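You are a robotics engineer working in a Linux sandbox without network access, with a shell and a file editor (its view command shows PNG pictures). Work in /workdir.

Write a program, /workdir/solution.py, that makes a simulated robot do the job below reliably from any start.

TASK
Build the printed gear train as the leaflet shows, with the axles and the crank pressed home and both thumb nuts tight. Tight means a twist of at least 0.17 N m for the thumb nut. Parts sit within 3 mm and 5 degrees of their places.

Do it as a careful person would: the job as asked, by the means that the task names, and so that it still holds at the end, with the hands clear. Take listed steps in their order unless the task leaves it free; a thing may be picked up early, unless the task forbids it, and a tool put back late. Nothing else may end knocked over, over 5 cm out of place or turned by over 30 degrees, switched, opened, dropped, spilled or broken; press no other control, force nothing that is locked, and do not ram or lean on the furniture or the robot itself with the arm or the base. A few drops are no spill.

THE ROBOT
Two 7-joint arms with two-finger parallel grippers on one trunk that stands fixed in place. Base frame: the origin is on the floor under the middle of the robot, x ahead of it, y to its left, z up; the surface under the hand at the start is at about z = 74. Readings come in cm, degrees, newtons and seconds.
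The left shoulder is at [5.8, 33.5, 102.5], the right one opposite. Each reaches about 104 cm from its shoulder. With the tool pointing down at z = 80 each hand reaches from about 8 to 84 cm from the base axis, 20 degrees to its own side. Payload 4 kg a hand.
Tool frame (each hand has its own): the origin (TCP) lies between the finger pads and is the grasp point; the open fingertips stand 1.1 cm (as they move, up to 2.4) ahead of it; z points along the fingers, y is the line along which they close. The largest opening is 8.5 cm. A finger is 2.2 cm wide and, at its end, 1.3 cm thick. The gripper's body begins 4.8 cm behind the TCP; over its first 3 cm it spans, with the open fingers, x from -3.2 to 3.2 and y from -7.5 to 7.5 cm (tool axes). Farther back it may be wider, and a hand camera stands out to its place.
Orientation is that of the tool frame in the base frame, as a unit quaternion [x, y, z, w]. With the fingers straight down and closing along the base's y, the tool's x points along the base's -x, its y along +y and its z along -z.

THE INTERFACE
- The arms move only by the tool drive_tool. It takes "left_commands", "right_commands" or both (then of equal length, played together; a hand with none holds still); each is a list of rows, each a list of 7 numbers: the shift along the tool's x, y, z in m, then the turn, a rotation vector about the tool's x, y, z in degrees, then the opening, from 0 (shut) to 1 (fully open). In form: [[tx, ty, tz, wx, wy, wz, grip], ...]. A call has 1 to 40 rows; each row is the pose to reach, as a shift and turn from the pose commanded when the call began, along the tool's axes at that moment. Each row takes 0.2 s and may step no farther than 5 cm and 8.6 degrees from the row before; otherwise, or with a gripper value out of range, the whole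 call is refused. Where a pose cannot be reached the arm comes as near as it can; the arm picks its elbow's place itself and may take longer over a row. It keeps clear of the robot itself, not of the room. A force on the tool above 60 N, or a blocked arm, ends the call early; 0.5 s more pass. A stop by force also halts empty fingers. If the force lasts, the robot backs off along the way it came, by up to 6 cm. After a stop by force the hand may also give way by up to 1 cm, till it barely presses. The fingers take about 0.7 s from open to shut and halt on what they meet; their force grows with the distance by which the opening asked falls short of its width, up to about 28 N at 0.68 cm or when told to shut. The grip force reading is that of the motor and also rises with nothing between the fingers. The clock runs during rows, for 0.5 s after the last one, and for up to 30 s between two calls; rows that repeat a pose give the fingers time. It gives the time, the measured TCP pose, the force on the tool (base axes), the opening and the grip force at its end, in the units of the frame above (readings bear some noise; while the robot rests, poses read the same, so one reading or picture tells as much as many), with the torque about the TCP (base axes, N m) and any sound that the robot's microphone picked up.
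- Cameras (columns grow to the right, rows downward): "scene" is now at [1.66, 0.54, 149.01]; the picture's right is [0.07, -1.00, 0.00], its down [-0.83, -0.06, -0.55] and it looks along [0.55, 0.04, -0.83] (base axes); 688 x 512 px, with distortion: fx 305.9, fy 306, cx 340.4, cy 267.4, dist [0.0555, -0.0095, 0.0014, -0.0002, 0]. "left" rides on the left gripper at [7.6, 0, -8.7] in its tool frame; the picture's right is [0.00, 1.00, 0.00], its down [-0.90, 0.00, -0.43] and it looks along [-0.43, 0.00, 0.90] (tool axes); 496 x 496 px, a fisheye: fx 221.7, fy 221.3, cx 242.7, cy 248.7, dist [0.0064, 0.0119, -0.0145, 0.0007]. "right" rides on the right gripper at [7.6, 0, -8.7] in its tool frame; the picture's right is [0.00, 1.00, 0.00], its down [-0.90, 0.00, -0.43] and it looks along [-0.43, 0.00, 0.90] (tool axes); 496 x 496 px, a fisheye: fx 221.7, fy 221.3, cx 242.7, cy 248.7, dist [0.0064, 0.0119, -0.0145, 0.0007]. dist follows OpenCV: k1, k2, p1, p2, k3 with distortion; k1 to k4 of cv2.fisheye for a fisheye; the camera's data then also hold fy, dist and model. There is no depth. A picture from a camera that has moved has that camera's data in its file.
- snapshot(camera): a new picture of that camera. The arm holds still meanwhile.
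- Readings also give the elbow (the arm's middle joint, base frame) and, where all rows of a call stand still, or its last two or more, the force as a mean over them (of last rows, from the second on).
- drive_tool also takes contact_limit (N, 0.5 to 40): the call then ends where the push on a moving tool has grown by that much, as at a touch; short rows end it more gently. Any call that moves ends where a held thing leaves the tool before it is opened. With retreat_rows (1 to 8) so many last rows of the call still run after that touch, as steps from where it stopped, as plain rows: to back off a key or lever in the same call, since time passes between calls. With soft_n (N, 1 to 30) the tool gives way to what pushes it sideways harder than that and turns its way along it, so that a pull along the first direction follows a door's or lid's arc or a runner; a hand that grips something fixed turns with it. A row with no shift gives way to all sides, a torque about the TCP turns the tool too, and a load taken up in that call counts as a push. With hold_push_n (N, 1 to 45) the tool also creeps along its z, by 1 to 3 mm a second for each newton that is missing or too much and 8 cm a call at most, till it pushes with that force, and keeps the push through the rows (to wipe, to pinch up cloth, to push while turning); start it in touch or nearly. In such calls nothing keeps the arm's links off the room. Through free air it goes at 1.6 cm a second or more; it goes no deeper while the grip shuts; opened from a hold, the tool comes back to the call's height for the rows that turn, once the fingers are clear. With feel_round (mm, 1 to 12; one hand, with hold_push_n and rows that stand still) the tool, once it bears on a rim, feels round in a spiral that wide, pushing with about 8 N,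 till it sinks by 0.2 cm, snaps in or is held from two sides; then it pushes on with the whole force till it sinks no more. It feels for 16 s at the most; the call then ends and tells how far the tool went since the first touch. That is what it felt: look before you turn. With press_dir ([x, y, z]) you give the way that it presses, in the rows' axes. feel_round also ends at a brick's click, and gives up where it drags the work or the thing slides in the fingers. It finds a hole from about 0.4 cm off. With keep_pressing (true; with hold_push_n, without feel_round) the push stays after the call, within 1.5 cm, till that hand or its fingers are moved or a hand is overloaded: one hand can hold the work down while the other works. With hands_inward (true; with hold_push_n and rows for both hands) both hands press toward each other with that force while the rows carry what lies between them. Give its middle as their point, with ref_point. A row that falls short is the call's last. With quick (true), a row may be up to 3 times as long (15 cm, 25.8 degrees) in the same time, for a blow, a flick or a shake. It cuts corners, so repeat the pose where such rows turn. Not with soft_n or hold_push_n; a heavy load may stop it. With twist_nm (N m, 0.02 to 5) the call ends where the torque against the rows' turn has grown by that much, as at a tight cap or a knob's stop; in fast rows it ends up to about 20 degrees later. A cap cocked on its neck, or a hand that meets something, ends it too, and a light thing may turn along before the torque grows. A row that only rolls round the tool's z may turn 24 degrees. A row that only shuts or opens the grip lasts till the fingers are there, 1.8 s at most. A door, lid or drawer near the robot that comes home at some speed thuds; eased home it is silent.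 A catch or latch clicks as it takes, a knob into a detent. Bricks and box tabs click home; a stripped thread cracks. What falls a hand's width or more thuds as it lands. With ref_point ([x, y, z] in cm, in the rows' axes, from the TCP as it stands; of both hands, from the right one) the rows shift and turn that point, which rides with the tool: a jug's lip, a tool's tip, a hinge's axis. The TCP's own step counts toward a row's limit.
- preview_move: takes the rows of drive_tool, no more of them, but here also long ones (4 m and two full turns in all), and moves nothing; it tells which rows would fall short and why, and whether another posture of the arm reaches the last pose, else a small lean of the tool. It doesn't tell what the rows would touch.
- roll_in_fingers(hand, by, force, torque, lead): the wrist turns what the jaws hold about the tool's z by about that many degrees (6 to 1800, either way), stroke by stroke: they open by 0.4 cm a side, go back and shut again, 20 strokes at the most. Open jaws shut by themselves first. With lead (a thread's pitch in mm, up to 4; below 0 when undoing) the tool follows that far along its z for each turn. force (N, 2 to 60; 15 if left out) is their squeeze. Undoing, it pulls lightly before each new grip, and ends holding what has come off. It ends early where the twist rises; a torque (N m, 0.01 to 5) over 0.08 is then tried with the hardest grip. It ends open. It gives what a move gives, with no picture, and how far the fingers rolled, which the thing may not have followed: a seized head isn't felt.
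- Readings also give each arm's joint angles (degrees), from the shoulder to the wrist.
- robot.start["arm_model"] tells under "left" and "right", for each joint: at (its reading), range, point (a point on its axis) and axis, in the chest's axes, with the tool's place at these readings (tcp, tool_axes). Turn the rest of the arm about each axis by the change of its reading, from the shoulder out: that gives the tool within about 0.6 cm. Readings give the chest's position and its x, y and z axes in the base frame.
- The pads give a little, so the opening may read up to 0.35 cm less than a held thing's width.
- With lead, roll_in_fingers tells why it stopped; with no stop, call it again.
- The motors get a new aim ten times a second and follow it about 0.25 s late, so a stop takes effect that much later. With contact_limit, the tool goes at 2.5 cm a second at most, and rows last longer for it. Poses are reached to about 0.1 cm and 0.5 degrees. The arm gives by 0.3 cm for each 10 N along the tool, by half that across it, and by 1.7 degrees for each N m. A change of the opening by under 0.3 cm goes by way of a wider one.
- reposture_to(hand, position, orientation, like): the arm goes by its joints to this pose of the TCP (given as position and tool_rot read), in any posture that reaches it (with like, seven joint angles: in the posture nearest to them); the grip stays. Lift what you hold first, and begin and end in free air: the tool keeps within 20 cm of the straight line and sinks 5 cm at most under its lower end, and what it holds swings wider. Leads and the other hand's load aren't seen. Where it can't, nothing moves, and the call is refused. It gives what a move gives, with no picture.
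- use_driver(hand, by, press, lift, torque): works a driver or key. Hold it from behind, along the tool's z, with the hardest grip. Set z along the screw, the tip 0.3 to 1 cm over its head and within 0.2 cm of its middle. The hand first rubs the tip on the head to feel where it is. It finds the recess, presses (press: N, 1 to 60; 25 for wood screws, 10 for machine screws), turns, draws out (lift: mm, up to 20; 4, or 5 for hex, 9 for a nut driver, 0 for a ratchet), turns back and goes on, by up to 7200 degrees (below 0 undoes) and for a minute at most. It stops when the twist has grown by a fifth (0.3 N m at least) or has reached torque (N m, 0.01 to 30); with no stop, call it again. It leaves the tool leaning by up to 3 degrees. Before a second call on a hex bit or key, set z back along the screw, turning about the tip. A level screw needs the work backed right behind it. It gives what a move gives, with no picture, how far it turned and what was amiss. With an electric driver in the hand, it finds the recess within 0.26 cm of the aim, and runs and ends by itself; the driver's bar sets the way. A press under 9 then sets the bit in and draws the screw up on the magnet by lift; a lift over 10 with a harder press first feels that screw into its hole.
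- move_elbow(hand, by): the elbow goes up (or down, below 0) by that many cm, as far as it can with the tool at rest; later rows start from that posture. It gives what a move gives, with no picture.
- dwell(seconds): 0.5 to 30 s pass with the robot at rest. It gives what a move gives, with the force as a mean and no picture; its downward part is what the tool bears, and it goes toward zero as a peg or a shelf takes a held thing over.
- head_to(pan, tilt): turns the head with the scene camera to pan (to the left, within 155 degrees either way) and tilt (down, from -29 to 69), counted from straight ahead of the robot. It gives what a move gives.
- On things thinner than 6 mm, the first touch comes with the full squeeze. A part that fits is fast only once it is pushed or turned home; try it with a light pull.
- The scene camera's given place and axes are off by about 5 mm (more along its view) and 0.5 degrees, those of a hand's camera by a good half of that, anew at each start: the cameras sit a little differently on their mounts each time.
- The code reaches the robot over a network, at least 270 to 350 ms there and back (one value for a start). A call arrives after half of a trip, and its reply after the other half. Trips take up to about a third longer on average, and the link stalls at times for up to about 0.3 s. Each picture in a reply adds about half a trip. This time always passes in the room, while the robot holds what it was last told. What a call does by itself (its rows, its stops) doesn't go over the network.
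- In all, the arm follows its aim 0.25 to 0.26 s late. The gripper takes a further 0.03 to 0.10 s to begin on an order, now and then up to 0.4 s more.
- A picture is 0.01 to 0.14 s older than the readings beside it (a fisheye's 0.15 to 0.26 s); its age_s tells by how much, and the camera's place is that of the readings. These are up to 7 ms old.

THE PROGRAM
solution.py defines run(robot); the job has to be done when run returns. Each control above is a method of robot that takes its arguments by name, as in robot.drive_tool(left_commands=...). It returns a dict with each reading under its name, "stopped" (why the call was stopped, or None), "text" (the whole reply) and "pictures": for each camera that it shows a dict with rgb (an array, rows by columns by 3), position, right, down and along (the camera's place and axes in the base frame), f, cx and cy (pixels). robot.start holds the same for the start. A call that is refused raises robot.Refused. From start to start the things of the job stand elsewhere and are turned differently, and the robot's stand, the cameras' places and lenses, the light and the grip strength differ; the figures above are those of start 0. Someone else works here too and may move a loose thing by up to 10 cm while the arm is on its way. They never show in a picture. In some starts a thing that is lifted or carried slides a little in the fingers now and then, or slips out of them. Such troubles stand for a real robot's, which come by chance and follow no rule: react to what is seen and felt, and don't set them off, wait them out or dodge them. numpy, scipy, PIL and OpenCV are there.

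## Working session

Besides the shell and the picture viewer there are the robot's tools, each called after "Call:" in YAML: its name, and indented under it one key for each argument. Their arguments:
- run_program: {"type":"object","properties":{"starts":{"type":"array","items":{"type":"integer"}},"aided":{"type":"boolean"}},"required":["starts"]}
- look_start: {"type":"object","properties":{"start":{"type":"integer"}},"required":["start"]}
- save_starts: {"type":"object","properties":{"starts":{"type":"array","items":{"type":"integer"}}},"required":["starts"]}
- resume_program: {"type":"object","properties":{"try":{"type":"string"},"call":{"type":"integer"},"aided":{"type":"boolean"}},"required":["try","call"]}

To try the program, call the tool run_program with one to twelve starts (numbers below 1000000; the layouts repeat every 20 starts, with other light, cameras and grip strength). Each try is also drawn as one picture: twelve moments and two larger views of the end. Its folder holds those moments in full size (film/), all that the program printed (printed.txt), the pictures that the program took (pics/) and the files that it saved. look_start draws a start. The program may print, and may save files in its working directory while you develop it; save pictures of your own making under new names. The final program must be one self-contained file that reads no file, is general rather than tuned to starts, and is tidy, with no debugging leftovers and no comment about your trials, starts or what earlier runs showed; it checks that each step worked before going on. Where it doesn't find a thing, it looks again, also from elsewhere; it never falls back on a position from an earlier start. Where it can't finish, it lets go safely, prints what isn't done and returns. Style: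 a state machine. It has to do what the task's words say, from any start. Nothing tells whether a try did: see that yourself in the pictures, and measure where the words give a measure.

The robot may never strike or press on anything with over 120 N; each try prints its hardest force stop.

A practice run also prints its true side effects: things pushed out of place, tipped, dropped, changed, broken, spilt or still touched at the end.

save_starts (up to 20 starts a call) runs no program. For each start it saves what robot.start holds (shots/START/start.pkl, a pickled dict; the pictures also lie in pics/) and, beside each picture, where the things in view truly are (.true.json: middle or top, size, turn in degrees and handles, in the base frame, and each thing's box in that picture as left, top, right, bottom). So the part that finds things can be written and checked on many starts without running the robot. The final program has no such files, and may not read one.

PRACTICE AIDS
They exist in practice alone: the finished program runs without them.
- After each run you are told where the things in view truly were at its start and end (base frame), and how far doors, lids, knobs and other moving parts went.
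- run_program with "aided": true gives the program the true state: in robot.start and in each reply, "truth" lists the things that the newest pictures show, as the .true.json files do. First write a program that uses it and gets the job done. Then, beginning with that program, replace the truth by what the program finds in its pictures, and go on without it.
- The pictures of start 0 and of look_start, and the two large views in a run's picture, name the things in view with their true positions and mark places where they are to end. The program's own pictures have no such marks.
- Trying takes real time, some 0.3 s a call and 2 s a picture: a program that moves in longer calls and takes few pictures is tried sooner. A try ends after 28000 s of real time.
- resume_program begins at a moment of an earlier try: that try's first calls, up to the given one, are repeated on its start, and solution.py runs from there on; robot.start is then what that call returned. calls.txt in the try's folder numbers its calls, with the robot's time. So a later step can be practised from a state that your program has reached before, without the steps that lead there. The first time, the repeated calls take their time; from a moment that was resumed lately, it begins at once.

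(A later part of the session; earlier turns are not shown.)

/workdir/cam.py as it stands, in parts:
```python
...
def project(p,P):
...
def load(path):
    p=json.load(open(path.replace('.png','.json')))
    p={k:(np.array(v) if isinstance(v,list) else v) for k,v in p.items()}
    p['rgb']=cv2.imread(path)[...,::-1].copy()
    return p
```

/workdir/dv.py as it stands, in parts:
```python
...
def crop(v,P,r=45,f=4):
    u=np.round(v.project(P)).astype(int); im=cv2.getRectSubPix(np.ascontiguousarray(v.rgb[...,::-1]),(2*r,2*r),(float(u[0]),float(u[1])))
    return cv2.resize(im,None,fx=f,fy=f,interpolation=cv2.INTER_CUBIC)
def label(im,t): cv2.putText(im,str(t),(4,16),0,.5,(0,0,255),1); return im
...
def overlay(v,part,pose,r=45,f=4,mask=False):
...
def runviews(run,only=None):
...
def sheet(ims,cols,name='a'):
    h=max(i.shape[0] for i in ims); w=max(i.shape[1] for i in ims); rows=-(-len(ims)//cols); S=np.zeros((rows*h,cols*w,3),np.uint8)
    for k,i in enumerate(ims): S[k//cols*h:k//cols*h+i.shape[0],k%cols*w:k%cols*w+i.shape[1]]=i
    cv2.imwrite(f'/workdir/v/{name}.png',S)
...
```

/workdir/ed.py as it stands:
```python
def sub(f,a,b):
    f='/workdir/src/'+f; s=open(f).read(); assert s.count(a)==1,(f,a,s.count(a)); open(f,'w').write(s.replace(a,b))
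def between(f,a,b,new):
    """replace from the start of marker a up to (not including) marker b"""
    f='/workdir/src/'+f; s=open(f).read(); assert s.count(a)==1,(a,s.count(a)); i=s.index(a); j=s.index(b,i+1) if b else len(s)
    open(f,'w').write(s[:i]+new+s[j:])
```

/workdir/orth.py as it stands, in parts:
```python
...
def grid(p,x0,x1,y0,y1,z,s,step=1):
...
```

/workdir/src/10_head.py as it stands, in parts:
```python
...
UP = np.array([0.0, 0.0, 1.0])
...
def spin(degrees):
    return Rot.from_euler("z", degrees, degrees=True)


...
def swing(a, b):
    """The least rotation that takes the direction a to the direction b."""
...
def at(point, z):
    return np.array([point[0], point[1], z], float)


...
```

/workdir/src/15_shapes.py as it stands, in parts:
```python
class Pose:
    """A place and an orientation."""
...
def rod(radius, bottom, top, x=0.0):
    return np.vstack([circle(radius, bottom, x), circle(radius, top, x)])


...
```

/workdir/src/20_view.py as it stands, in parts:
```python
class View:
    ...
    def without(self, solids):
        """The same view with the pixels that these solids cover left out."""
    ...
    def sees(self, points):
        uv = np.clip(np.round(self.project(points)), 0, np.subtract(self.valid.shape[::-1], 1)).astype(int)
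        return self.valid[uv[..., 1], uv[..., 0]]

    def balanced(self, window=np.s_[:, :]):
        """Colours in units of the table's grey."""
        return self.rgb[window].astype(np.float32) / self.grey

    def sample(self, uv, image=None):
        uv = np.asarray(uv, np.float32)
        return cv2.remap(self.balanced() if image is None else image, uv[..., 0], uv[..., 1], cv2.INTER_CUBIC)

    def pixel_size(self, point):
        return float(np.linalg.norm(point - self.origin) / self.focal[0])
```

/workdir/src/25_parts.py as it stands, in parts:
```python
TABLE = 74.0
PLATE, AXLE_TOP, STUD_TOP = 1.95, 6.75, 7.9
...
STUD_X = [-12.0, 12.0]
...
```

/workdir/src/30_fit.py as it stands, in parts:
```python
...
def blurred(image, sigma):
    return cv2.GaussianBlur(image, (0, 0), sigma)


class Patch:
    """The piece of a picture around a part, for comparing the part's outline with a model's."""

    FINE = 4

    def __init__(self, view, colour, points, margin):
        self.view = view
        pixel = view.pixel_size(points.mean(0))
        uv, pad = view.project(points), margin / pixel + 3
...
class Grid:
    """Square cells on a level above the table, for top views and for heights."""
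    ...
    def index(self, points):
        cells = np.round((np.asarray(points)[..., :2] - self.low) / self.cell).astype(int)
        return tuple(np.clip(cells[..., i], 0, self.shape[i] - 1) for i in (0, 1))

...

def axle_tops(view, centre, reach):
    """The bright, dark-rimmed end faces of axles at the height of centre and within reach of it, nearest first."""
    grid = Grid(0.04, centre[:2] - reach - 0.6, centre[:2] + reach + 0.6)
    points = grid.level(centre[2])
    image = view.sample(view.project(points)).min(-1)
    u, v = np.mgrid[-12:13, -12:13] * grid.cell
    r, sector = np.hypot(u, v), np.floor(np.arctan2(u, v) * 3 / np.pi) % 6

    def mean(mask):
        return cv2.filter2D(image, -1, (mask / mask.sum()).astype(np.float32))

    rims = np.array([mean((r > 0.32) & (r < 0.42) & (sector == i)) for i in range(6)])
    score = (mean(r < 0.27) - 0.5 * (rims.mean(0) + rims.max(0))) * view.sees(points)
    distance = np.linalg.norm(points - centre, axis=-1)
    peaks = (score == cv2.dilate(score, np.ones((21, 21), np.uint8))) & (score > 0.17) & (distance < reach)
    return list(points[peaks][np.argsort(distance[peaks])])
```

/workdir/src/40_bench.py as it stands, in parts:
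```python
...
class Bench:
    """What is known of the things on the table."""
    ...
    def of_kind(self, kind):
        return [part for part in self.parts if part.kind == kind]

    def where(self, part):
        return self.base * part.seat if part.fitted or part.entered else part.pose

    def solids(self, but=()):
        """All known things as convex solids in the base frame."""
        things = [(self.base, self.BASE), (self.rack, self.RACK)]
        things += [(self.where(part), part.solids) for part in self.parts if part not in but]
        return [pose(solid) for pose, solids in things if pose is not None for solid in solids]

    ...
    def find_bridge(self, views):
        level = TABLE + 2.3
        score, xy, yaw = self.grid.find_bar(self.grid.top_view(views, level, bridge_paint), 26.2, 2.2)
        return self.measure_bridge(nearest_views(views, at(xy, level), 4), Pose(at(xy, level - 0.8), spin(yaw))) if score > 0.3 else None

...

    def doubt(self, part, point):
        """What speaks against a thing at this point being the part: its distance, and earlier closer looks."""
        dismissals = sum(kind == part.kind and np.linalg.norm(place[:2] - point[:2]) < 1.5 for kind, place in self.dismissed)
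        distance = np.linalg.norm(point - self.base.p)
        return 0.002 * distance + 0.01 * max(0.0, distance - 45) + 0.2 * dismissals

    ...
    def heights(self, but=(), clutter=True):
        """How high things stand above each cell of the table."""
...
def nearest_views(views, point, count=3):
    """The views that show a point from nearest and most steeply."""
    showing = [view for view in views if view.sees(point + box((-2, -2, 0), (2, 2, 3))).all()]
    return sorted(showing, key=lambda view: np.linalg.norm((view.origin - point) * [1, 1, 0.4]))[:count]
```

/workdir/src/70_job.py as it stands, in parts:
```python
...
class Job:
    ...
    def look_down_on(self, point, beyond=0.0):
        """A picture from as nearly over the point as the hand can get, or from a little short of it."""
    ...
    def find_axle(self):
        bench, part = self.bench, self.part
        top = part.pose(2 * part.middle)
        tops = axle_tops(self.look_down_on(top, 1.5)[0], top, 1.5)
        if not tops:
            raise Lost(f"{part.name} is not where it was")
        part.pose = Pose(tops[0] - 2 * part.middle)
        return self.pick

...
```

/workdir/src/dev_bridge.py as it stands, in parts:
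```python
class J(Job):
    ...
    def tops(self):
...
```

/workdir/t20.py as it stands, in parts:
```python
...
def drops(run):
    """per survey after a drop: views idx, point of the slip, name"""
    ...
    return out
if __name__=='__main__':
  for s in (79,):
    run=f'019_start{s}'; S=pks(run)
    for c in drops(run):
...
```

View /workdir/v/a.png

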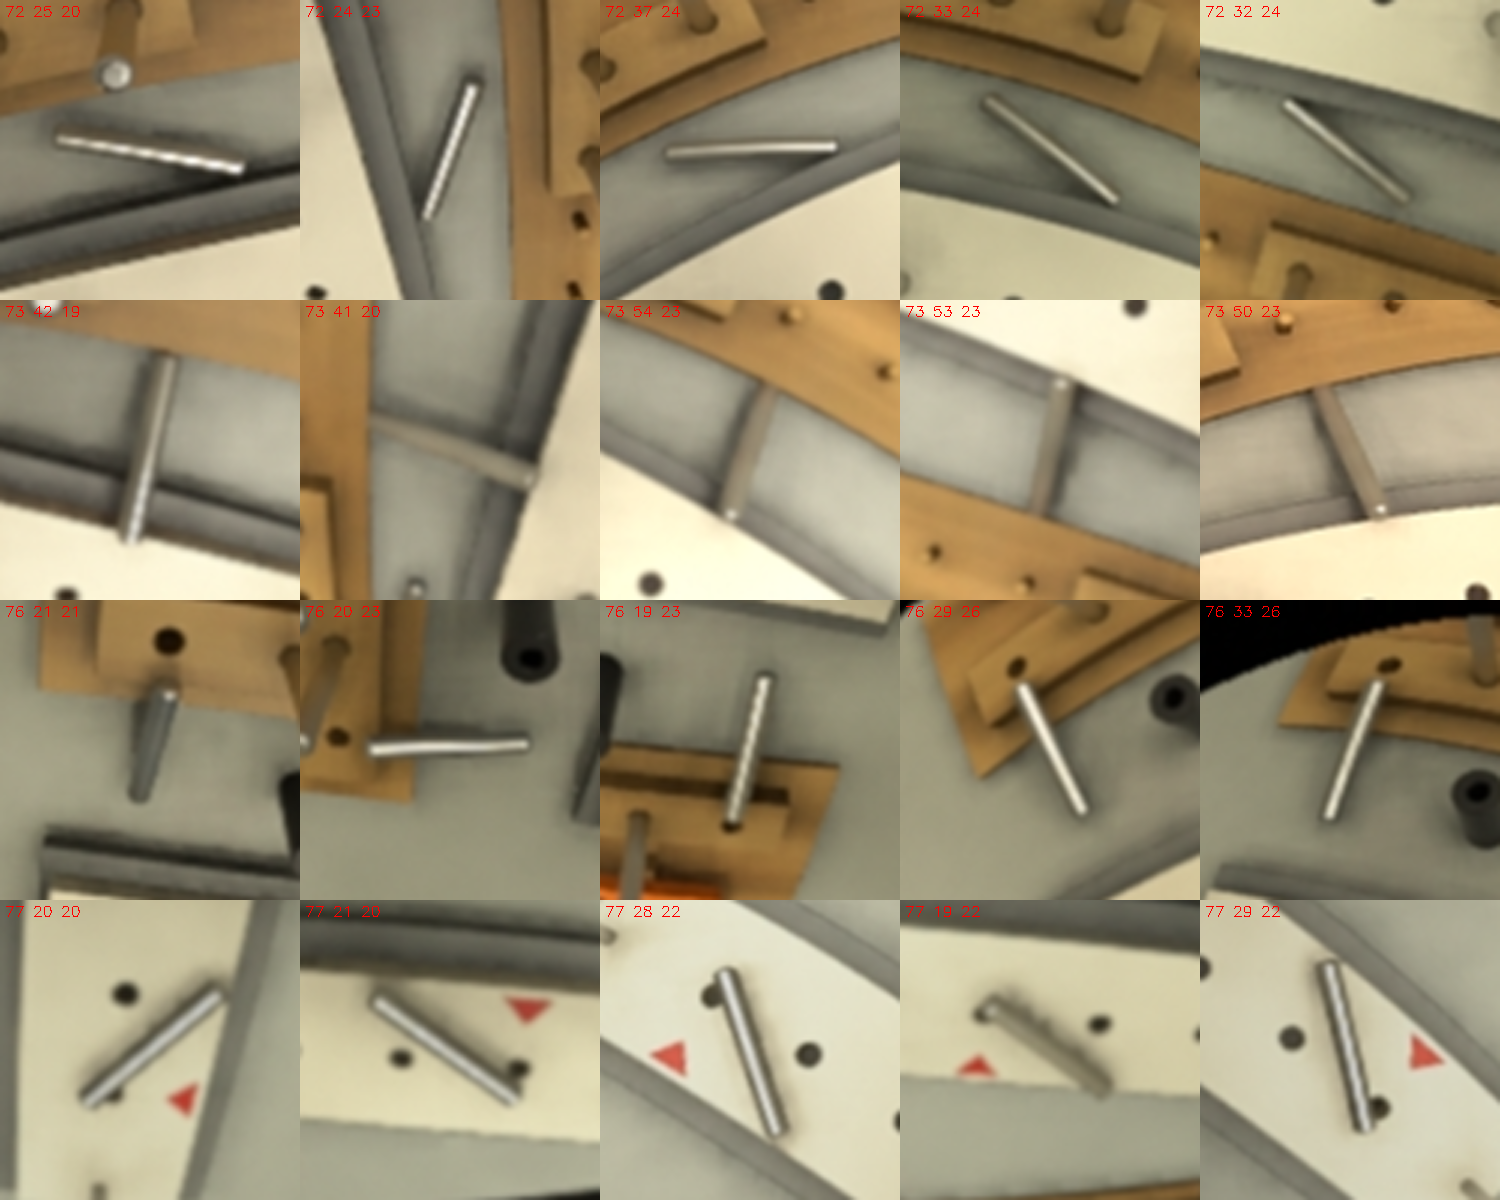

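```bash
cd /workdir && cat > t22.py <<'E'
from t20 import *
import time,os
def rod_maps(view, point):
    colours, unit = np.sqrt(blurred(view.balanced(), 0.6)), 1 / view.pixel_size(point)
    steely = np.clip((0.27 - np.ptp(colours, axis=-1) / colours.max(-1).clip(0.1)) / 0.1, 0, 1) * view.valid
    maps = []
    for angle in np.arange(12) * np.pi / 12:
        c, s = unit * np.cos(angle), unit * np.sin(angle)
        def shifted(image, along, across):
            return cv2.warpAffine(image, np.array([[1, 0, c * along - s * across], [0, 1, s * along + c * across]]), image.shape[1::-1])
        smooth = sum(shifted(colours, along, 0) for along in (-0.3, -0.15, 0, 0.15, 0.3)) / 5
        a, b, c_, d, e = (shifted(smooth, 0, across) for across in (-0.55, -0.27, 0, 0.27, 0.55))
        streak = np.minimum(c_ - b, c_ - d).min(-1)
        sides = np.minimum(np.abs(a - b).max(-1), np.abs(e - d).max(-1))
        ring = sum(shifted(smooth, 0, across) for across in (-0.36, 0.36))
        maps.append(steely * (np.clip(streak / 0.12, 0, 1) + np.clip(sides / 0.07, 0, 1)))
    return np.array(maps)
ALONG=np.array([-0.2,-0.1,*np.linspace(0.05,0.95,9),1.1,1.2]); W=np.array([-.15,-.15]+[1/9]*9+[-.15,-.15])
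def score(V,maps,feet,dirs):
    total,count=0,0.5
    for v,m in zip(V,maps):
        a,b=v.project(feet),v.project(feet+5.8*dirs); d=b-a
        k=np.round(np.arctan2(d[:,1],d[:,0])*12/np.pi).astype(int)%12
        uv=np.clip(np.round(a[:,None]+ALONG[:,None]*d[:,None]),0,495).astype(int)
        w=v.valid[uv[:,2:-2,1],uv[:,2:-2,0]].mean(1)*np.clip(np.linalg.norm(d,axis=1)/40,0,1)**2
        val=m[k[:,None],uv[...,1],uv[...,0]]@W
        total=total+val*np.clip(np.linalg.norm(d,axis=1)/40,0,1)**2; count=count+w
    return total/count
def setup(s,k):
    run=f'019_start{s}'; c=drops(run)[k]; V=[v for v in runviews(run,c['idx']) if v]
    B=Bench(); B.base=c['base']; 
    for p in B.parts: p.fitted=p.name in c['fitted']
    br=B.find_bridge(V); B.of_kind('bridge')[0].pose=br; B.rack=Pose(at(br.p,TABLE),spin(br.yaw))
    ax=B.of_kind('axle'); i=int(c['name'][-1])-1
    for j,(a,h) in enumerate(zip(ax,B.RACK_HOLES)):
        if j>i: a.pose=Pose(B.rack(h))
    return B,V,ax[i],c
CASES=[(72,0,(47.9,-5.4,74.4),90),(73,0,(50.2,7.4,74.4),90),(73,1,(48.6,-2.2,75.4),69),(75,0,(49.9,8.9,75.2),84),(75,1,(48.4,0.9,75.8),59),(76,0,(45.4,2.7,75.2),73),(76,1,(48.5,-1.1,78.4),0),(77,0,(29.2,-7.7,76.4),90),(77,2,(39.2,-1.0,74.7),84),(77,3,(38,-2.7,74.4),90),(79,0,(59.4,2.9,74.4),90),(79,1,(57.7,0.9,75.0),78),(72,1,(52.4,-2,77.4),0),(74,0,(58.8,8.8,77.4),0),(79,2,(63.8,5,77.4),8)]
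def detect(B,V,part,point,reach=12):
    rng=np.random.default_rng(0)
    posts=[B.base(rod(0.3,PLATE,STUD_TOP,x)) for x in STUD_X]+[B.where(o)(o.solids[0]) for o in B.of_kind('axle') if o is not part and B.where(o) is not None]
    V=[v.without(posts) for v in nearest_views(V,point,8)]; maps=[rod_maps(v,point) for v in V]
    H=B.heights([p for p in B.parts if p.kind=='axle'],False)
    xy=Grid(0.3,point[:2]-reach,point[:2]+reach).xy.reshape(-1,2)
    floor=lambda p: TABLE+H[B.grid.index(p)]
    feet=np.column_stack([xy,floor(xy)+0.4]); coarse=[np.array([cv2.dilate(x,np.ones((3,3),np.uint8)) for x in m]) for m in maps]
    found=[]
    for slope,n in ((0,48),(12,48),(24,44),(38,36),(55,24),(72,12),(90,1)):
        for yaw in np.arange(n)*360/n:
            d=Rot.from_euler('ZY',[yaw,-slope],degrees=True).apply([1,0,0]); sc=score(V,coarse,feet,d)
            found+=[(sc[i],feet[i],d) for i in np.argsort(-sc)[:3]]
    found.sort(key=lambda f:-f[0]); out=[]; seeds=[]
    for sc,f,d in found:
        if any(np.linalg.norm(f+2.9*d-m)<1.0 for m in seeds): continue
        seeds.append(f+2.9*d); ends=np.array([f,f+5.8*d])
        for sigma in (0.3,0.3,0.2,0.2,0.12,0.12,0.08,0.05):
            E=ends+rng.normal(0,sigma,(400,2,3)); D=E[:,1]-E[:,0]; D/=np.linalg.norm(D,axis=1)[:,None]; F=E.mean(1)-2.9*D
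            s=score(V,maps,F,D); best=np.argsort(-s)[:12]; ends=np.array([F[best].mean(0),(F+5.8*D)[best].mean(0)])
        out.append((s[best].mean(),ends))
        if len(seeds)>14: break
    out.sort(key=lambda o:-o[0]); res=[]
    for s,e in out:
        if all(np.linalg.norm(e.mean(0)-r[1].mean(0))>0.8 for r in res): res.append((s,e))
    return res,V
def tilt(e): return np.degrees(np.arccos(abs(e[1,2]-e[0,2])/np.linalg.norm(e[1]-e[0])))
if __name__=='__main__':
  for s,k,pt,tl in CASES:
    B,V,part,c=setup(s,k); t=time.time(); res,V=detect(B,V,part,at(c['slip'],75))
    print(s,k,len(V),f'{time.time()-t:.0f}s true tilt',tl,'|',*[f"{sc:.2f} {e.mean(0)-pt} {tilt(e):.0f} |" for sc,e in res[:3]],flush=True)
E
python3 t22.py
```

```text
72 0 8 32s true tilt 90 | 1.31 [ 0.04 -0.03  0.15] 89 | 0.97 [-0.37 -0.4   1.35] 53 | 0.90 [-0.73 -0.38  2.87] 45 |
73 0 8 38s true tilt 90 | 1.17 [0.02 0.22 0.09] 90 | 0.83 [-0.51 -0.57  1.58] 49 | 0.80 [-0.81 -0.8   2.59] 43 |
73 1 8 34s true tilt 69 | 1.06 [ 1.59  9.54 -0.94] 90 | 0.90 [-0.13 -0.05  0.12] 69 | 0.82 [1.12 9.15 0.62] 49 |
75 0 8 34s true tilt 84 | 1.53 [-0.08  0.02  0.08] 85 | 1.09 [-0.34 -0.17  0.99] 65 | 1.05 [ 0.69 -0.35 -0.46] 78 |
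75 1 8 36s true tilt 59 | 1.52 [ 1.58  7.89 -0.48] 85 | 1.10 [1.18 7.88 0.43] 63 | 1.06 [1.86 7.25 0.64] 51 |
76 0 8 39s true tilt 73 | 1.61 [-0.   -0.14  0.17] 73 | 1.00 [ 0.19 -0.43  0.99] 76 | 0.72 [ 0.68 -0.12  2.14] 53 |
76 1 8 37s true tilt 0 | 1.51 [-3.09  3.69 -3.02] 74 | 1.13 [-3.83  3.14 -1.91] 44 | 1.00 [-3.03  4.07 -3.91] 86 |
77 0 8 36s true tilt 90 | 1.28 [-0.06 -0.01  0.15] 90 | 1.07 [0.3  0.39 0.82] 59 | 0.94 [0.27 0.71 2.39] 43 |
77 2 8 32s true tilt 84 | 1.42 [-0.06 -0.03  0.23] 86 | 1.39 [-9.96 -6.62  1.99] 85 | 1.03 [-10.47  -6.76   3.  ] 57 |
77 3 8 20s true tilt 90 | 1.46 [1.21 1.71 0.76] 87 | 1.45 [-8.83 -4.94  2.37] 87 | 1.43 [-0.11 -0.06  0.31] 89 |
79 0 8 23s true tilt 90 | 1.15 [ 0.   -0.06 -0.18] 86 | 0.99 [-0.   -0.08  0.97] 71 | 0.91 [-0.85 -0.59  2.03] 39 |
79 1 8 21s true tilt 78 | 1.41 [ 0.05 -0.04  0.09] 76 | 1.01 [-0.24  0.09  0.96] 56 | 1.00 [-0.53  0.09  2.04] 56 |
72 1 8 22s true tilt 0 | 1.28 [-4.44 -3.28 -2.72] 88 | 1.00 [-4.85 -3.73 -1.64] 52 | 0.87 [-5.32 -5.34 -2.54] 77 |
74 0 8 23s true tilt 0 | 0.62 [-8.5   1.36 -2.39] 89 | 0.54 [-9.06  0.91 -1.58] 89 | 0.52 [-8.4   2.68 -3.16] 84 |
79 2 8 21s true tilt 8 | 1.40 [-6.11 -4.02 -2.3 ] 78 | 1.08 [-4.25 -1.92 -2.9 ] 88 | 1.03 [-6.48 -3.92 -1.08] 55 |
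```

```bash
cd /workdir && cat > t21.py <<'E'
from t20 import *
ims=[]
for s,k,pt in ((76,1,(48.5,-1.1,79.4)),(79,2,(63.8,5,78.4)),(74,0,(58.8,8.8,78.4))):
    run=f'019_start{s}'; c=drops(run)[k]; V=[v for v in runviews(run,c['idx']) if v]; pt=np.array(pt)
    near=nearest_views(V,pt,7)
    ims+=[label(crop(v,pt,36,3),f'{s} {v.i} {np.linalg.norm(v.origin-pt):.0f}') for v in near]
sheet(ims,7)
E
python3 t21.py
```

```text
(no output)
```

View /workdir/v/a.png

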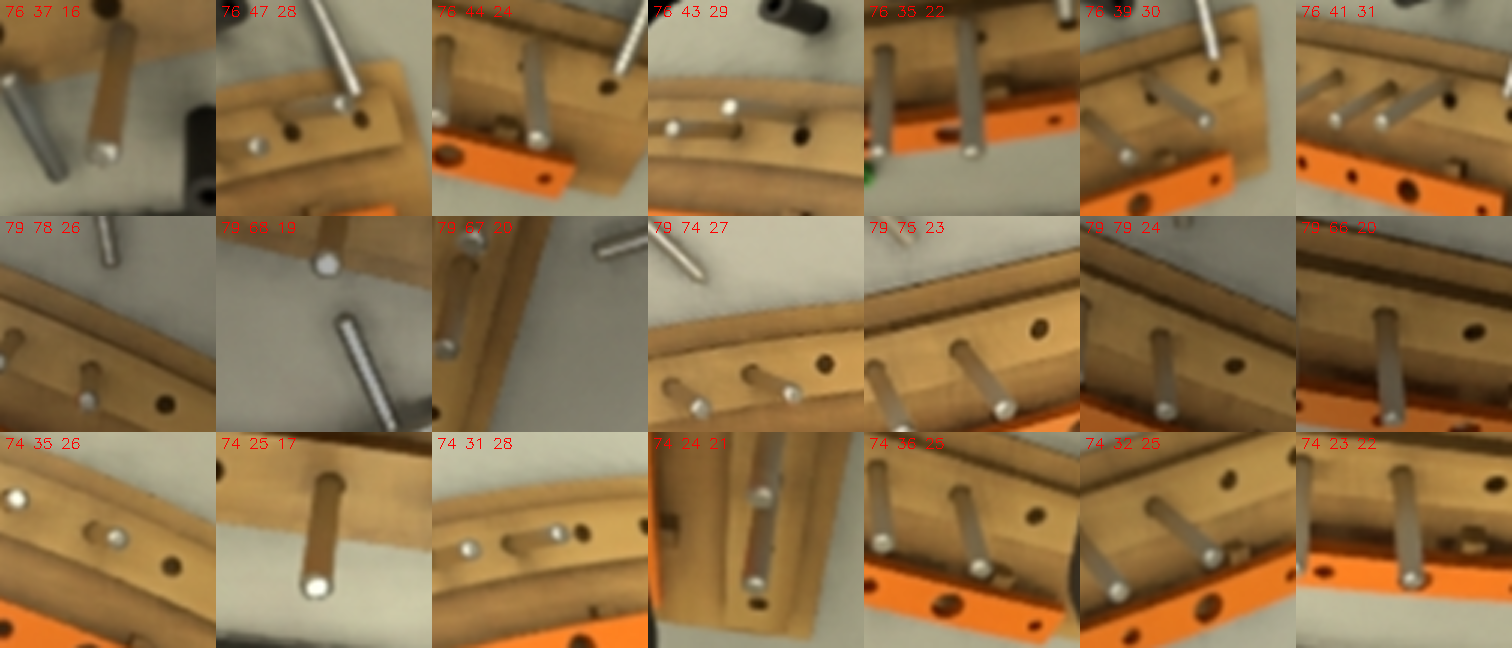

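```bash
cd /workdir && cat >> src/30_fit.py <<'E'


class Glints:
    """What the pictures show of a steel axle near a point: the streak along it, its two edges, and its bright end."""

    LENGTH = 5.8
    ALONG = np.array([-0.2, -0.1, *np.linspace(0.05, 0.95, 9), 1.1, 1.2])
    WEIGHTS = np.where((ALONG > 0) & (ALONG < 1), 1 / 9, -0.15)

    def __init__(self, views, point):
        self.views, self.maps = views, [self.evidence(view, 1 / view.pixel_size(point)) for view in views]

    @staticmethod
    def evidence(view, unit):
        """Twelve pictures of how well a shaft in that direction fits each pixel, and one for an end."""
        colours, maps, ridges = np.sqrt(blurred(view.balanced(), 0.6)), [], []
        grey = np.clip(2.7 - 10 * np.ptp(colours, axis=-1) / colours.max(-1).clip(0.1), 0, 1) * view.valid
        for angle in np.arange(12) * np.pi / 12:
            axes = unit * np.array([[np.cos(angle), -np.sin(angle)], [np.sin(angle), np.cos(angle)]])

            def shifted(image, *by):
                return cv2.warpAffine(image, np.column_stack([np.eye(2), axes @ by]), image.shape[1::-1])

            smooth = sum(shifted(colours, along, 0) for along in np.linspace(-0.3, 0.3, 5)) / 5
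            a, b, middle, d, e = (shifted(smooth, 0, across) for across in np.linspace(-0.55, 0.55, 5))
            streak = (middle - np.maximum(b, d)).min(-1)
            edges = np.minimum(np.abs(a - b).max(-1), np.abs(e - d).max(-1))
            maps.append(np.clip(streak / 0.12, 0, 1) + np.clip(edges / 0.07, 0, 1))
            ridges += [shifted(colours[..., 2], side, 0) for side in (0.38, -0.38)]
        end = np.clip((colours[..., 2] - np.percentile(ridges, 75, axis=0)) / 0.12, 0, 1.3)
        return np.array([cv2.dilate(grey * image, np.ones((3, 3), np.uint8)) for image in maps + [end]], np.float32)

    def score(self, feet, tips):
        """About 1 or more where there is an axle between these ends."""
        total, count, steep = 0.0, 0.5, ((tips - feet)[:, 2] / self.LENGTH).clip(0, 1)
        for view, maps in zip(self.views, self.maps):
            foot, tip = view.project(feet)[:, None], view.project(tips)[:, None]
            pixels = np.round(foot + np.append(self.ALONG, 1)[:, None] * (tip - foot))
            u, v = np.clip(pixels, 0, np.subtract(view.valid.shape[::-1], 1)).astype(int).T
            du, dv = (tip - foot)[:, 0].T
            shaft = self.WEIGHTS @ maps[np.round(np.arctan2(dv, du) * 12 / np.pi).astype(int) % 12, v[:-1], u[:-1]]
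            total += shaft * np.clip(np.hypot(du, dv) / 40, 0, 1) + steep * maps[-1, v[-1], u[-1]]
            count += view.valid[v[2:-3], u[2:-3]].mean(0)
        return total / count

    def refined(self, foot, tip):
        """The best score near these ends, and the ends that have it."""
        ends, random = np.array([foot, tip]), np.random.default_rng(0)
        for spread in (0.3, 0.3, 0.2, 0.2, 0.12, 0.12, 0.08, 0.05):
            trials = ends + random.normal(0, spread, (400, 2, 3))
            halves = trials - trials.mean(1, keepdims=True)
            trials += halves * (0.5 * self.LENGTH / np.linalg.norm(halves, axis=-1, keepdims=True) - 1)
            scores = self.score(trials[:, 0], trials[:, 1])
            ends = trials[np.argsort(-scores)[:16]].mean(0)
        return float(scores.max()), ends

    def search(self, feet):
        """Scores and ends of the likeliest axles that have their lower end at one of these points."""
        starts, found = [], []
        for slope, count in ((0, 48), (12, 48), (24, 44), (38, 36), (55, 24), (72, 12), (90, 1)):
            for yaw in np.arange(count) * 360 / count:
                tips = feet + Rot.from_euler("ZY", [yaw, -slope], degrees=True).apply([self.LENGTH, 0, 0])
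                scores = self.score(feet, tips)
                starts += [(scores[i], feet[i], tips[i]) for i in np.argsort(-scores)[:3]]
        starts.sort(key=lambda start: -start[0])
        while starts and len(found) < 12:
            _, foot, tip = starts[0]
            found.append(self.refined(foot, tip))
            starts = [start for start in starts if np.linalg.norm(start[1] + start[2] - foot - tip) > 2]
        return found
E
python3 - <<'E'
from ed import *
sub('40_bench.py','''    def doubt(self''','''    def stray_axles(self, part, views, point, reach):
        """Poses and scores for an axle that has fallen near this point."""
        def floor(points):
            return TABLE + heights[self.grid.index(points)]

        others = [other for other in self.of_kind("axle") if other is not part and self.where(other)]
        posts = [self.where(other)(other.points) for other in others] + [self.base(rod(0.3, PLATE, STUD_TOP, x)) for x in STUD_X]
        glints = Glints([view.without(posts) for view in nearest_views(views, point, 7)], point)
        heights, holes = self.heights([part], False), self.rack(self.RACK_HOLES)
        xy, found = Grid(0.35, point[:2] - reach, point[:2] + reach).xy.reshape(-1, 2), []
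        feet = np.vstack([np.column_stack([xy, floor(xy) + 0.3]), holes[np.linalg.norm(holes - point, axis=1) < reach]])
        for score, ends in glints.search(feet) if glints.views else []:
            foot, tip = sorted(ends - 0.1 * UP, key=lambda end: end[2])
            hole = min(holes, key=lambda hole: np.linalg.norm(hole[:2] - tip[:2]))
            line = np.linspace(foot, tip, 13)
            gaps = line[:, 2] - floor(line) - 0.4
            if tip[2] - foot[2] > 5.3:
                foot = at(tip, hole[2] if np.linalg.norm(tip - 2 * part.middle - hole) < 0.8 else floor(tip))
                gaps, tip = tip[2:] - foot[2] - part.height, foot + 2 * part.middle
            elif np.abs(gaps).max() < 0.45 and np.ptp(floor(line)) == 0:
                foot, tip = at(foot, floor(foot) + 0.4), at(tip, floor(tip) + 0.4)
            if abs(gaps.min()) < 0.6:
                found.append((Pose(foot, swing(UP, tip - foot)), score / 1.5))
        return found

    def doubt(self''')
E
cat > t23.py <<'E'
from t22 import *
for s,k,pt,tl in CASES:
    B,V,part,c=setup(s,k); t=time.time()
    # hide the axles dropped earlier in the same rehearsal
    for s2,k2,p2,tl2 in CASES:
        if s2==s and k2<k and tl2>20: 
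            r=pickle.load(open(f'/tmp/ax{s2}_{k2}','rb')); o=B.of_kind('axle')[int(drops(c['run'])[k2]['name'][-1])-1]; o.pose=Pose(r[0],Rot.from_quat(r[1]))
    if (s,k)==(77,2) or (s,k)==(77,3): B.of_kind('axle')[1].pose=Pose(B.rack(B.RACK_HOLES[1]))
    res=sorted(B.stray_axles(part,V,at(c['slip'],75),11),key=lambda r:-r[1]); out=[]
    for p,sc in res:
        if all(np.linalg.norm(p(part.middle)-q(part.middle))>0.8 for q,_ in out): out.append((p,sc))
    p=min(res,key=lambda r:np.linalg.norm(r[0](part.middle)-pt))[0]; pickle.dump((p.p,p.r.as_quat()),open(f'/tmp/ax{s}_{k}','wb'))
    print(s,k,f'{time.time()-t:.0f}s true tilt',tl,'|',*[f"{sc:.2f} {p(part.middle)-pt} {p.tilt:.0f} |" for p,sc in out[:3]],flush=True)
E
python3 t23.py
```

```text
72 0 18s true tilt 90 | 1.09 [-0.15 -0.12  0.82] 63 | 1.09 [3.82 0.26 4.  ] 0 | 0.96 [-0.11  0.57  1.27] 54 |
73 0 18s true tilt 90 | 1.58 [2.99 1.23 4.  ] 0 | 0.94 [0.04 0.12 0.  ] 90 | 0.88 [3.45 3.99 4.  ] 0 |
73 1 20s true tilt 69 | 0.90 [ 1.9   9.04 -0.12] 67 | 0.67 [-6.65 10.88  3.45] 0 | 0.63 [-1.27  0.06  1.32] 35 |
75 0 19s true tilt 84 | 1.26 [ 0.08 -0.14 -0.07] 77 | 1.10 [-0.55 -0.14  1.09] 60 | 1.07 [ 0.1  -0.53  0.82] 57 |
75 1 20s true tilt 59 | 1.13 [ 1.17  8.93 -0.24] 78 | 0.93 [-5.01 10.    2.71] 34 | 0.88 [-0.01 -0.06 -0.16] 56 |
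76 0 21s true tilt 73 | 1.42 [-0.02 -0.07 -0.17] 69 | 1.10 [-0.72 -0.49  1.14] 47 | 0.97 [-9.17  2.2   3.65] 0 |
76 1 22s true tilt 0 | 1.11 [ 0.   -0.16  0.  ] 0 | 0.91 [ 0.47 -0.03 -1.  ] 0 | 0.88 [-0.59  1.39  0.47] 39 |
77 0 20s true tilt 90 | 0.96 [0.35 0.72 2.05] 44 | 0.84 [1.06 1.28 2.25] 29 | 0.83 [-0.4   1.09  2.79] 25 |
77 2 24s true tilt 84 | 1.21 [-0.98 -0.16  1.54] 37 | 1.10 [-0.24 -0.12  0.92] 79 | 0.86 [-1.44 -0.4   2.2 ] 0 |
77 3 20s true tilt 90 | 1.79 [0.38 1.93 3.87] 51 | 1.18 [-1.1   0.17  2.01] 39 |
79 0 23s true tilt 90 | 1.41 [-8.61  2.45  4.45] 0 | 0.84 [-0.89 -0.62  2.02] 37 | 0.83 [-18.4   -6.94   2.26] 32 |
79 1 25s true tilt 78 | 1.65 [-1.69  0.52  2.9 ] 0 | 1.03 [8.43 0.64 1.9 ] 0 | 0.99 [ 0.38 -1.51  1.34] 37 |
72 1 24s true tilt 0 | 0.88 [ 0.1 -0.3  0. ] 0 | 0.70 [-0.5  -0.48  1.  ] 0 | 0.66 [-12.85   1.32   1.45] 0 |
74 0 24s true tilt 0 | 1.58 [-12.16  -2.72   1.45] 0 | 1.04 [-0.18 -0.03  0.  ] 0 | 0.72 [-14.55  -3.71   1.45] 0 |
79 2 23s true tilt 8 | 0.90 [-7.49 -4.33  3.92] 29 | 0.88 [2.62 0.04 0.  ] 0 |
```

```bash
cd /workdir && python3 - <<'E'
from ed import *
between('30_fit.py','def axle_tops(',None,'''def axle_tops(views, centre, reach, least=0.17):
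    """The bright, dark-rimmed end faces of axles at the height of centre and within reach of it, nearest first,
    each with its contrast."""
    grid = Grid(0.04, centre[:2] - reach - 0.6, centre[:2] + reach + 0.6)
    points, total, count = grid.level(centre[2]), 0.0, 0.0
    u, v = np.mgrid[-12:13, -12:13] * grid.cell
    r, sector = np.hypot(u, v), np.floor(np.arctan2(u, v) * 3 / np.pi) % 6
    masks = [r < 0.27] + [(r > 0.32) & (r < 0.42) & (sector == i) for i in range(6)]
    for view in views:
        image, seen = view.sample(view.project(points)).min(-1), view.sees(points)
        means = np.array([cv2.filter2D(image, -1, (mask / mask.sum()).astype(np.float32)) for mask in masks])
        total, count = total + seen * (means[0] - 0.5 * (means[1:].mean(0) + means[1:].max(0))), count + seen
    score, distance = total / np.maximum(count, 0.7 * len(views)), np.linalg.norm(points - centre, axis=-1)
    peaks = (score == cv2.dilate(score, np.ones((21, 21), np.uint8))) & (score > least) & (distance < reach)
    return sorted(zip(points[peaks], score[peaks]), key=lambda top: np.linalg.norm(top[0] - centre))


class Shafts:
    """What pictures show of a steel axle that lies near a point: the bright streak along it and its two edges."""

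    LENGTH = 5.8
    ALONG = np.array([-0.2, -0.1, *np.linspace(0.05, 0.95, 9), 1.1, 1.2])
    WEIGHTS = np.where((ALONG > 0) & (ALONG < 1), 1 / 9, -0.15)

    def __init__(self, views, point):
        self.views, self.sharp = views, [self.evidence(view, 1 / view.pixel_size(point)) for view in views]
        self.rough = [np.array([cv2.dilate(image, np.ones((3, 3), np.uint8)) for image in maps]) for maps in self.sharp]

    @staticmethod
    def evidence(view, unit):
        """For each of twelve directions, how well a shaft fits each pixel."""
        colours, maps = np.sqrt(blurred(view.balanced(), 0.6)), []
        grey = np.clip(2.7 - 10 * np.ptp(colours, axis=-1) / colours.max(-1).clip(0.1), 0, 1) * view.valid
        for angle in np.arange(12) * np.pi / 12:
            axes = unit * np.array([[np.cos(angle), -np.sin(angle)], [np.sin(angle), np.cos(angle)]])
            smooth = sum(shifted(colours, axes @ [along, 0]) for along in np.linspace(-0.3, 0.3, 5)) / 5
            a, b, middle, d, e = (shifted(smooth, axes @ [0, across]) for across in np.linspace(-0.55, 0.55, 5))
            streak = (middle - np.maximum(b, d)).min(-1)
            edges = np.minimum(np.abs(a - b).max(-1), np.abs(e - d).max(-1))
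            maps.append(grey * (np.clip(streak / 0.12, 0, 1) + np.clip(edges / 0.07, 0, 1)))
        return np.array(maps, np.float32)

    def score(self, evidence, feet, tips):
        """About 1 or more where there is an axle between these ends."""
        total, count = 0.0, 0.0
        for view, maps in zip(self.views, evidence):
            start = view.project(feet)
            span = view.project(tips) - start
            pixels = np.round(start[:, None] + self.ALONG[:, None] * span[:, None])
            u, v = np.clip(pixels, 0, np.subtract(view.valid.shape[::-1], 1)).astype(int).T
            direction = np.round(np.arctan2(span[:, 1], span[:, 0]) * 12 / np.pi).astype(int) % 12
            weight = np.clip(np.linalg.norm(span, axis=1) / 40, 0, 1) ** 2
            total += weight * (self.WEIGHTS @ maps[direction, v, u])
            count += weight * view.valid[v[2:-2], u[2:-2]].mean(0)
        return total / np.maximum(count + 0.5, 0.6 * len(self.views))

    def refined(self, foot, tip):
        """The best score near these ends, and the ends that have it."""
        ends, random = np.array([foot, tip]), np.random.default_rng(0)
        for spread in (0.3, 0.3, 0.2, 0.2, 0.12, 0.12, 0.08, 0.05):
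            trials = ends + random.normal(0, spread, (400, 2, 3))
            halves = trials - trials.mean(1, keepdims=True)
            trials += halves * (0.5 * self.LENGTH / np.linalg.norm(halves, axis=-1, keepdims=True) - 1)
            scores = self.score(self.sharp, trials[:, 0], trials[:, 1])
            ends = trials[np.argsort(-scores)[:16]].mean(0)
        return float(scores.max()), ends

    def search(self, feet):
        """Scores and ends of the likeliest axles that have their lower end at one of these points."""
        starts, found = [], []
        for slope, count in ((0, 48), (12, 48), (24, 44), (38, 36), (55, 24)):
            for yaw in np.arange(count) * 360 / count:
                tips = feet + Rot.from_euler("ZY", [yaw, -slope], degrees=True).apply([self.LENGTH, 0, 0])
                scores = self.score(self.rough, feet, tips)
                starts += [(scores[i], feet[i], tips[i]) for i in np.argsort(-scores)[:3]]
        starts.sort(key=lambda start: -start[0])
        while starts and len(found) < 14:
            _, foot, tip = starts[0]
            found.append(self.refined(foot, tip))
            starts = [start for start in starts if np.linalg.norm(start[1] + start[2] - foot - tip) > 2]
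        return found
''')
sub('30_fit.py','''class Patch:''','''def shifted(image, by):
    return cv2.warpAffine(image, np.column_stack([np.eye(2), by]), image.shape[1::-1])


class Patch:''')
between('40_bench.py','    def stray_axles(','    def doubt(','''    def stray_axles(self, part, views, point, reach):
        """Poses and scores for an axle that has fallen near this point: it may lie, lean or stand."""
        def floor(points):
            return TABLE + heights[self.grid.index(points)]

        others = [self.where(other)(other.points) for other in self.of_kind("axle") if other is not part and self.where(other)]
        posts = others + [self.base(rod(0.3, PLATE, STUD_TOP, x)) for x in STUD_X]
        views = [view.without(posts) for view in nearest_views(views, point, 8)]
        if not views:
            return []
        heights, holes, found = self.heights([part], False), self.rack(self.RACK_HOLES), []
        xy = Grid(0.35, point[:2] - reach, point[:2] + reach).xy.reshape(-1, 2)
        for score, ends in Shafts(views, point).search(np.column_stack([xy, floor(xy) + 0.4])):
            line = np.linspace(*sorted(ends - 0.12 * UP, key=lambda end: end[2]), 13)
            gaps = line[:, 2] - 0.4 - floor(line)
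            if np.abs(gaps).max() < 0.45 and np.ptp(floor(line)) == 0:
                line[:, 2] -= gaps
            if abs(gaps.min()) < 0.6:
                found.append((Pose(line[0], swing(UP, line[-1] - line[0])), score / 1.5))
        for level in TABLE + np.array([0.0, 0.5, 1.0, 1.5, PLATE]):
            for top, contrast in axle_tops(views, at(point, level + part.height), reach, 0.06):
                foot = at(top, level)
                if abs(floor(foot) - level) < 0.1 or np.linalg.norm(holes - foot, axis=1).min() < 0.45:
                    found.append((Pose(foot), 3 * contrast))
        return found

''')
sub('70_job.py','''        tops = axle_tops(self.look_down_on(top, 1.5)[0], top, 1.5)
''','''        tops = axle_tops(self.look_down_on(top, 1.5), top, 1.5)
''')
sub('70_job.py','Pose(tops[0] - 2 * part.middle)','Pose(tops[0][0] - 2 * part.middle)')
E
sed -i 's/for p,sc in out\[:3\]\]/for p,sc in out[:3]+[o for o in out[3:] if o[0].tilt==0][:1]]/' t23.py; python3 t23.py
```

```text
72 0 32s true tilt 90 | 0.88 [ 0.03 -0.02  0.  ] 90 | 0.73 [-0.17 -0.01  0.79] 70 | 0.59 [-0.1   0.54  1.49] 52 |
73 0 32s true tilt 90 | 0.80 [-0.03  0.07  0.  ] 90 | 0.56 [-0.52 -0.48  1.57] 51 | 0.55 [-0.78 -0.8   2.35] 42 |
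73 1 30s true tilt 69 | 0.59 [-12.55   7.56   1.5 ] 0 | 0.51 [-0.31  0.02  0.35] 83 | 0.49 [0.49 0.2  0.92] 48 |
75 0 32s true tilt 84 | 1.03 [-0.1   0.03 -0.03] 85 | 0.72 [-0.36 -0.2   1.01] 64 | 0.70 [ 0.29 -0.71  1.08] 53 | 0.28 [-2.93 -0.27  3.65] 0 |
75 1 30s true tilt 59 | 0.44 [-0.51 13.45 -0.23] 78 | 0.40 [-7.48 12.97  0.11] 87 | 0.40 [-0.67 12.75  0.82] 51 | 0.28 [-6.37  9.08  3.05] 0 |
76 0 34s true tilt 73 | 1.08 [-0.01 -0.14  0.06] 73 | 0.65 [-0.71 -0.65  1.2 ] 42 | 0.25 [ 0.24 -1.94  1.7 ] 0 |
76 1 35s true tilt 0 | 0.51 [-0.13 -0.3   0.  ] 0 | 0.37 [-4.81 -1.75 -1.74] 21 | 0.36 [-2.94 -2.22 -2.09] 43 | 0.33 [ 0.59  0.14 -1.  ] 0 |
77 0 37s true tilt 90 | 0.87 [-0.06 -0.01 -0.05] 90 | 0.66 [0.36 0.58 1.39] 49 | 0.64 [-0.56 -0.14  1.17] 55 |
77 2 40s true tilt 84 | 0.95 [ 0.01 -0.01  0.07] 82 | 0.67 [-1.17 -0.13  1.95] 34 | 0.57 [-1.03 -0.04  0.46] 66 |
77 3 36s true tilt 90 | 0.97 [ 0.04 -0.11  0.  ] 90 | 0.74 [-1.1   0.05  2.32] 31 | 0.68 [ 0.29 -0.22  0.96] 63 |
79 0 33s true tilt 90 | 0.78 [ 0.   -0.05  0.  ] 90 | 0.68 [-0.33 -0.27  0.93] 70 | 0.62 [-0.88 -0.6   2.  ] 38 | 0.20 [-16.72  -2.86   2.5 ] 0 |
79 1 31s true tilt 78 | 0.88 [ 0.05 -0.04 -0.03] 76 | 0.59 [-0.06 -0.99  2.26] 34 | 0.50 [ 0.94 -2.17  0.55] 68 |
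72 1 31s true tilt 0 | 0.69 [ 0.05 -0.23  0.  ] 0 | 0.46 [-0.55 -0.43  1.  ] 0 | 0.45 [-7.35  7.19 -2.37] 87 |
74 0 31s true tilt 0 | 0.55 [-0.19 -0.11  0.  ] 0 | 0.41 [-8.49  1.36 -2.48] 89 | 0.34 [-8.61  0.4  -1.56] 74 | 0.25 [-0.87 -0.63  1.  ] 0 |
79 2 32s true tilt 8 | 0.59 [2.55 0.07 0.  ] 0 | 0.45 [-8.77  1.61 -2.42] 89 | 0.44 [-9.44  4.68 -2.38] 86 | 0.31 [ 1.67 -0.33  1.  ] 0 |
```

```bash
cd /workdir && cat > t24.py <<'E'
from t22 import *
ims=[]
for s,k,pt,tl in (CASES[2],CASES[4]):
    B,V,part,c=setup(s,k); pt=np.array(pt)
    V=nearest_views(V,at(c['slip'],75),8); S=Shafts(V,at(c['slip'],75)); best=(0,)
    D=np.array([Rot.from_euler('ZY',[y,tl-90],degrees=True).apply([2.9,0,0]) for y in range(0,360,4)]); sc=S.score(S.rough,pt-D,pt+D); d=D[sc.argmax()]
    s2,e=S.refined(pt-d,pt+d); print(sc.max(),S.score(S.sharp,(pt-d)[None],(pt+d)[None]),s2,e,tilt(e))
    H=B.heights([part],False); line=np.linspace(*e,13); print(line[:,2]-0.52-TABLE-H[B.grid.index(line)], H[B.grid.index(line)])
    pose=Pose(pt-d,swing(UP,d))
    ims+=[label(overlay(v,part,pose,32,3),v.i) for v in V]
    for v,m in zip(V,S.sharp):
        u=v.project(pt); ims.append(cv2.cvtColor(cv2.resize(cv2.getRectSubPix((m.max(0)*127).astype(np.uint8),(64,64),(float(round(u[0])),float(round(u[1])))),None,fx=3,fy=3),cv2.COLOR_GRAY2BGR))
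sheet(ims,8)
E
python3 t24.py
```

```text
0.9675164585337742 [0.75] 0.9092274987422214 [[51.19 -2.33 74.46]
 [45.78 -2.19 76.56]] 68.82010116814459
[-0.06  0.11  0.29  0.46  0.64  0.81  0.99  1.16  1.34  0.51  0.69  0.86  0.09] [0.   0.   0.   0.   0.   0.   0.   0.   0.   1.   1.   1.   1.95]
0.8189386398121199 [0.69] 0.7424179752641019 [[50.85  0.59 74.36]
 [45.9   1.09 77.34]] 59.123109350719844
[-0.66  0.09  0.34  0.59  0.84  1.08  0.33  0.58  0.83  0.13  0.37  0.62  0.87] [0.5  0.   0.   0.   0.   0.   1.   1.   1.   1.95 1.95 1.95 1.95]
```

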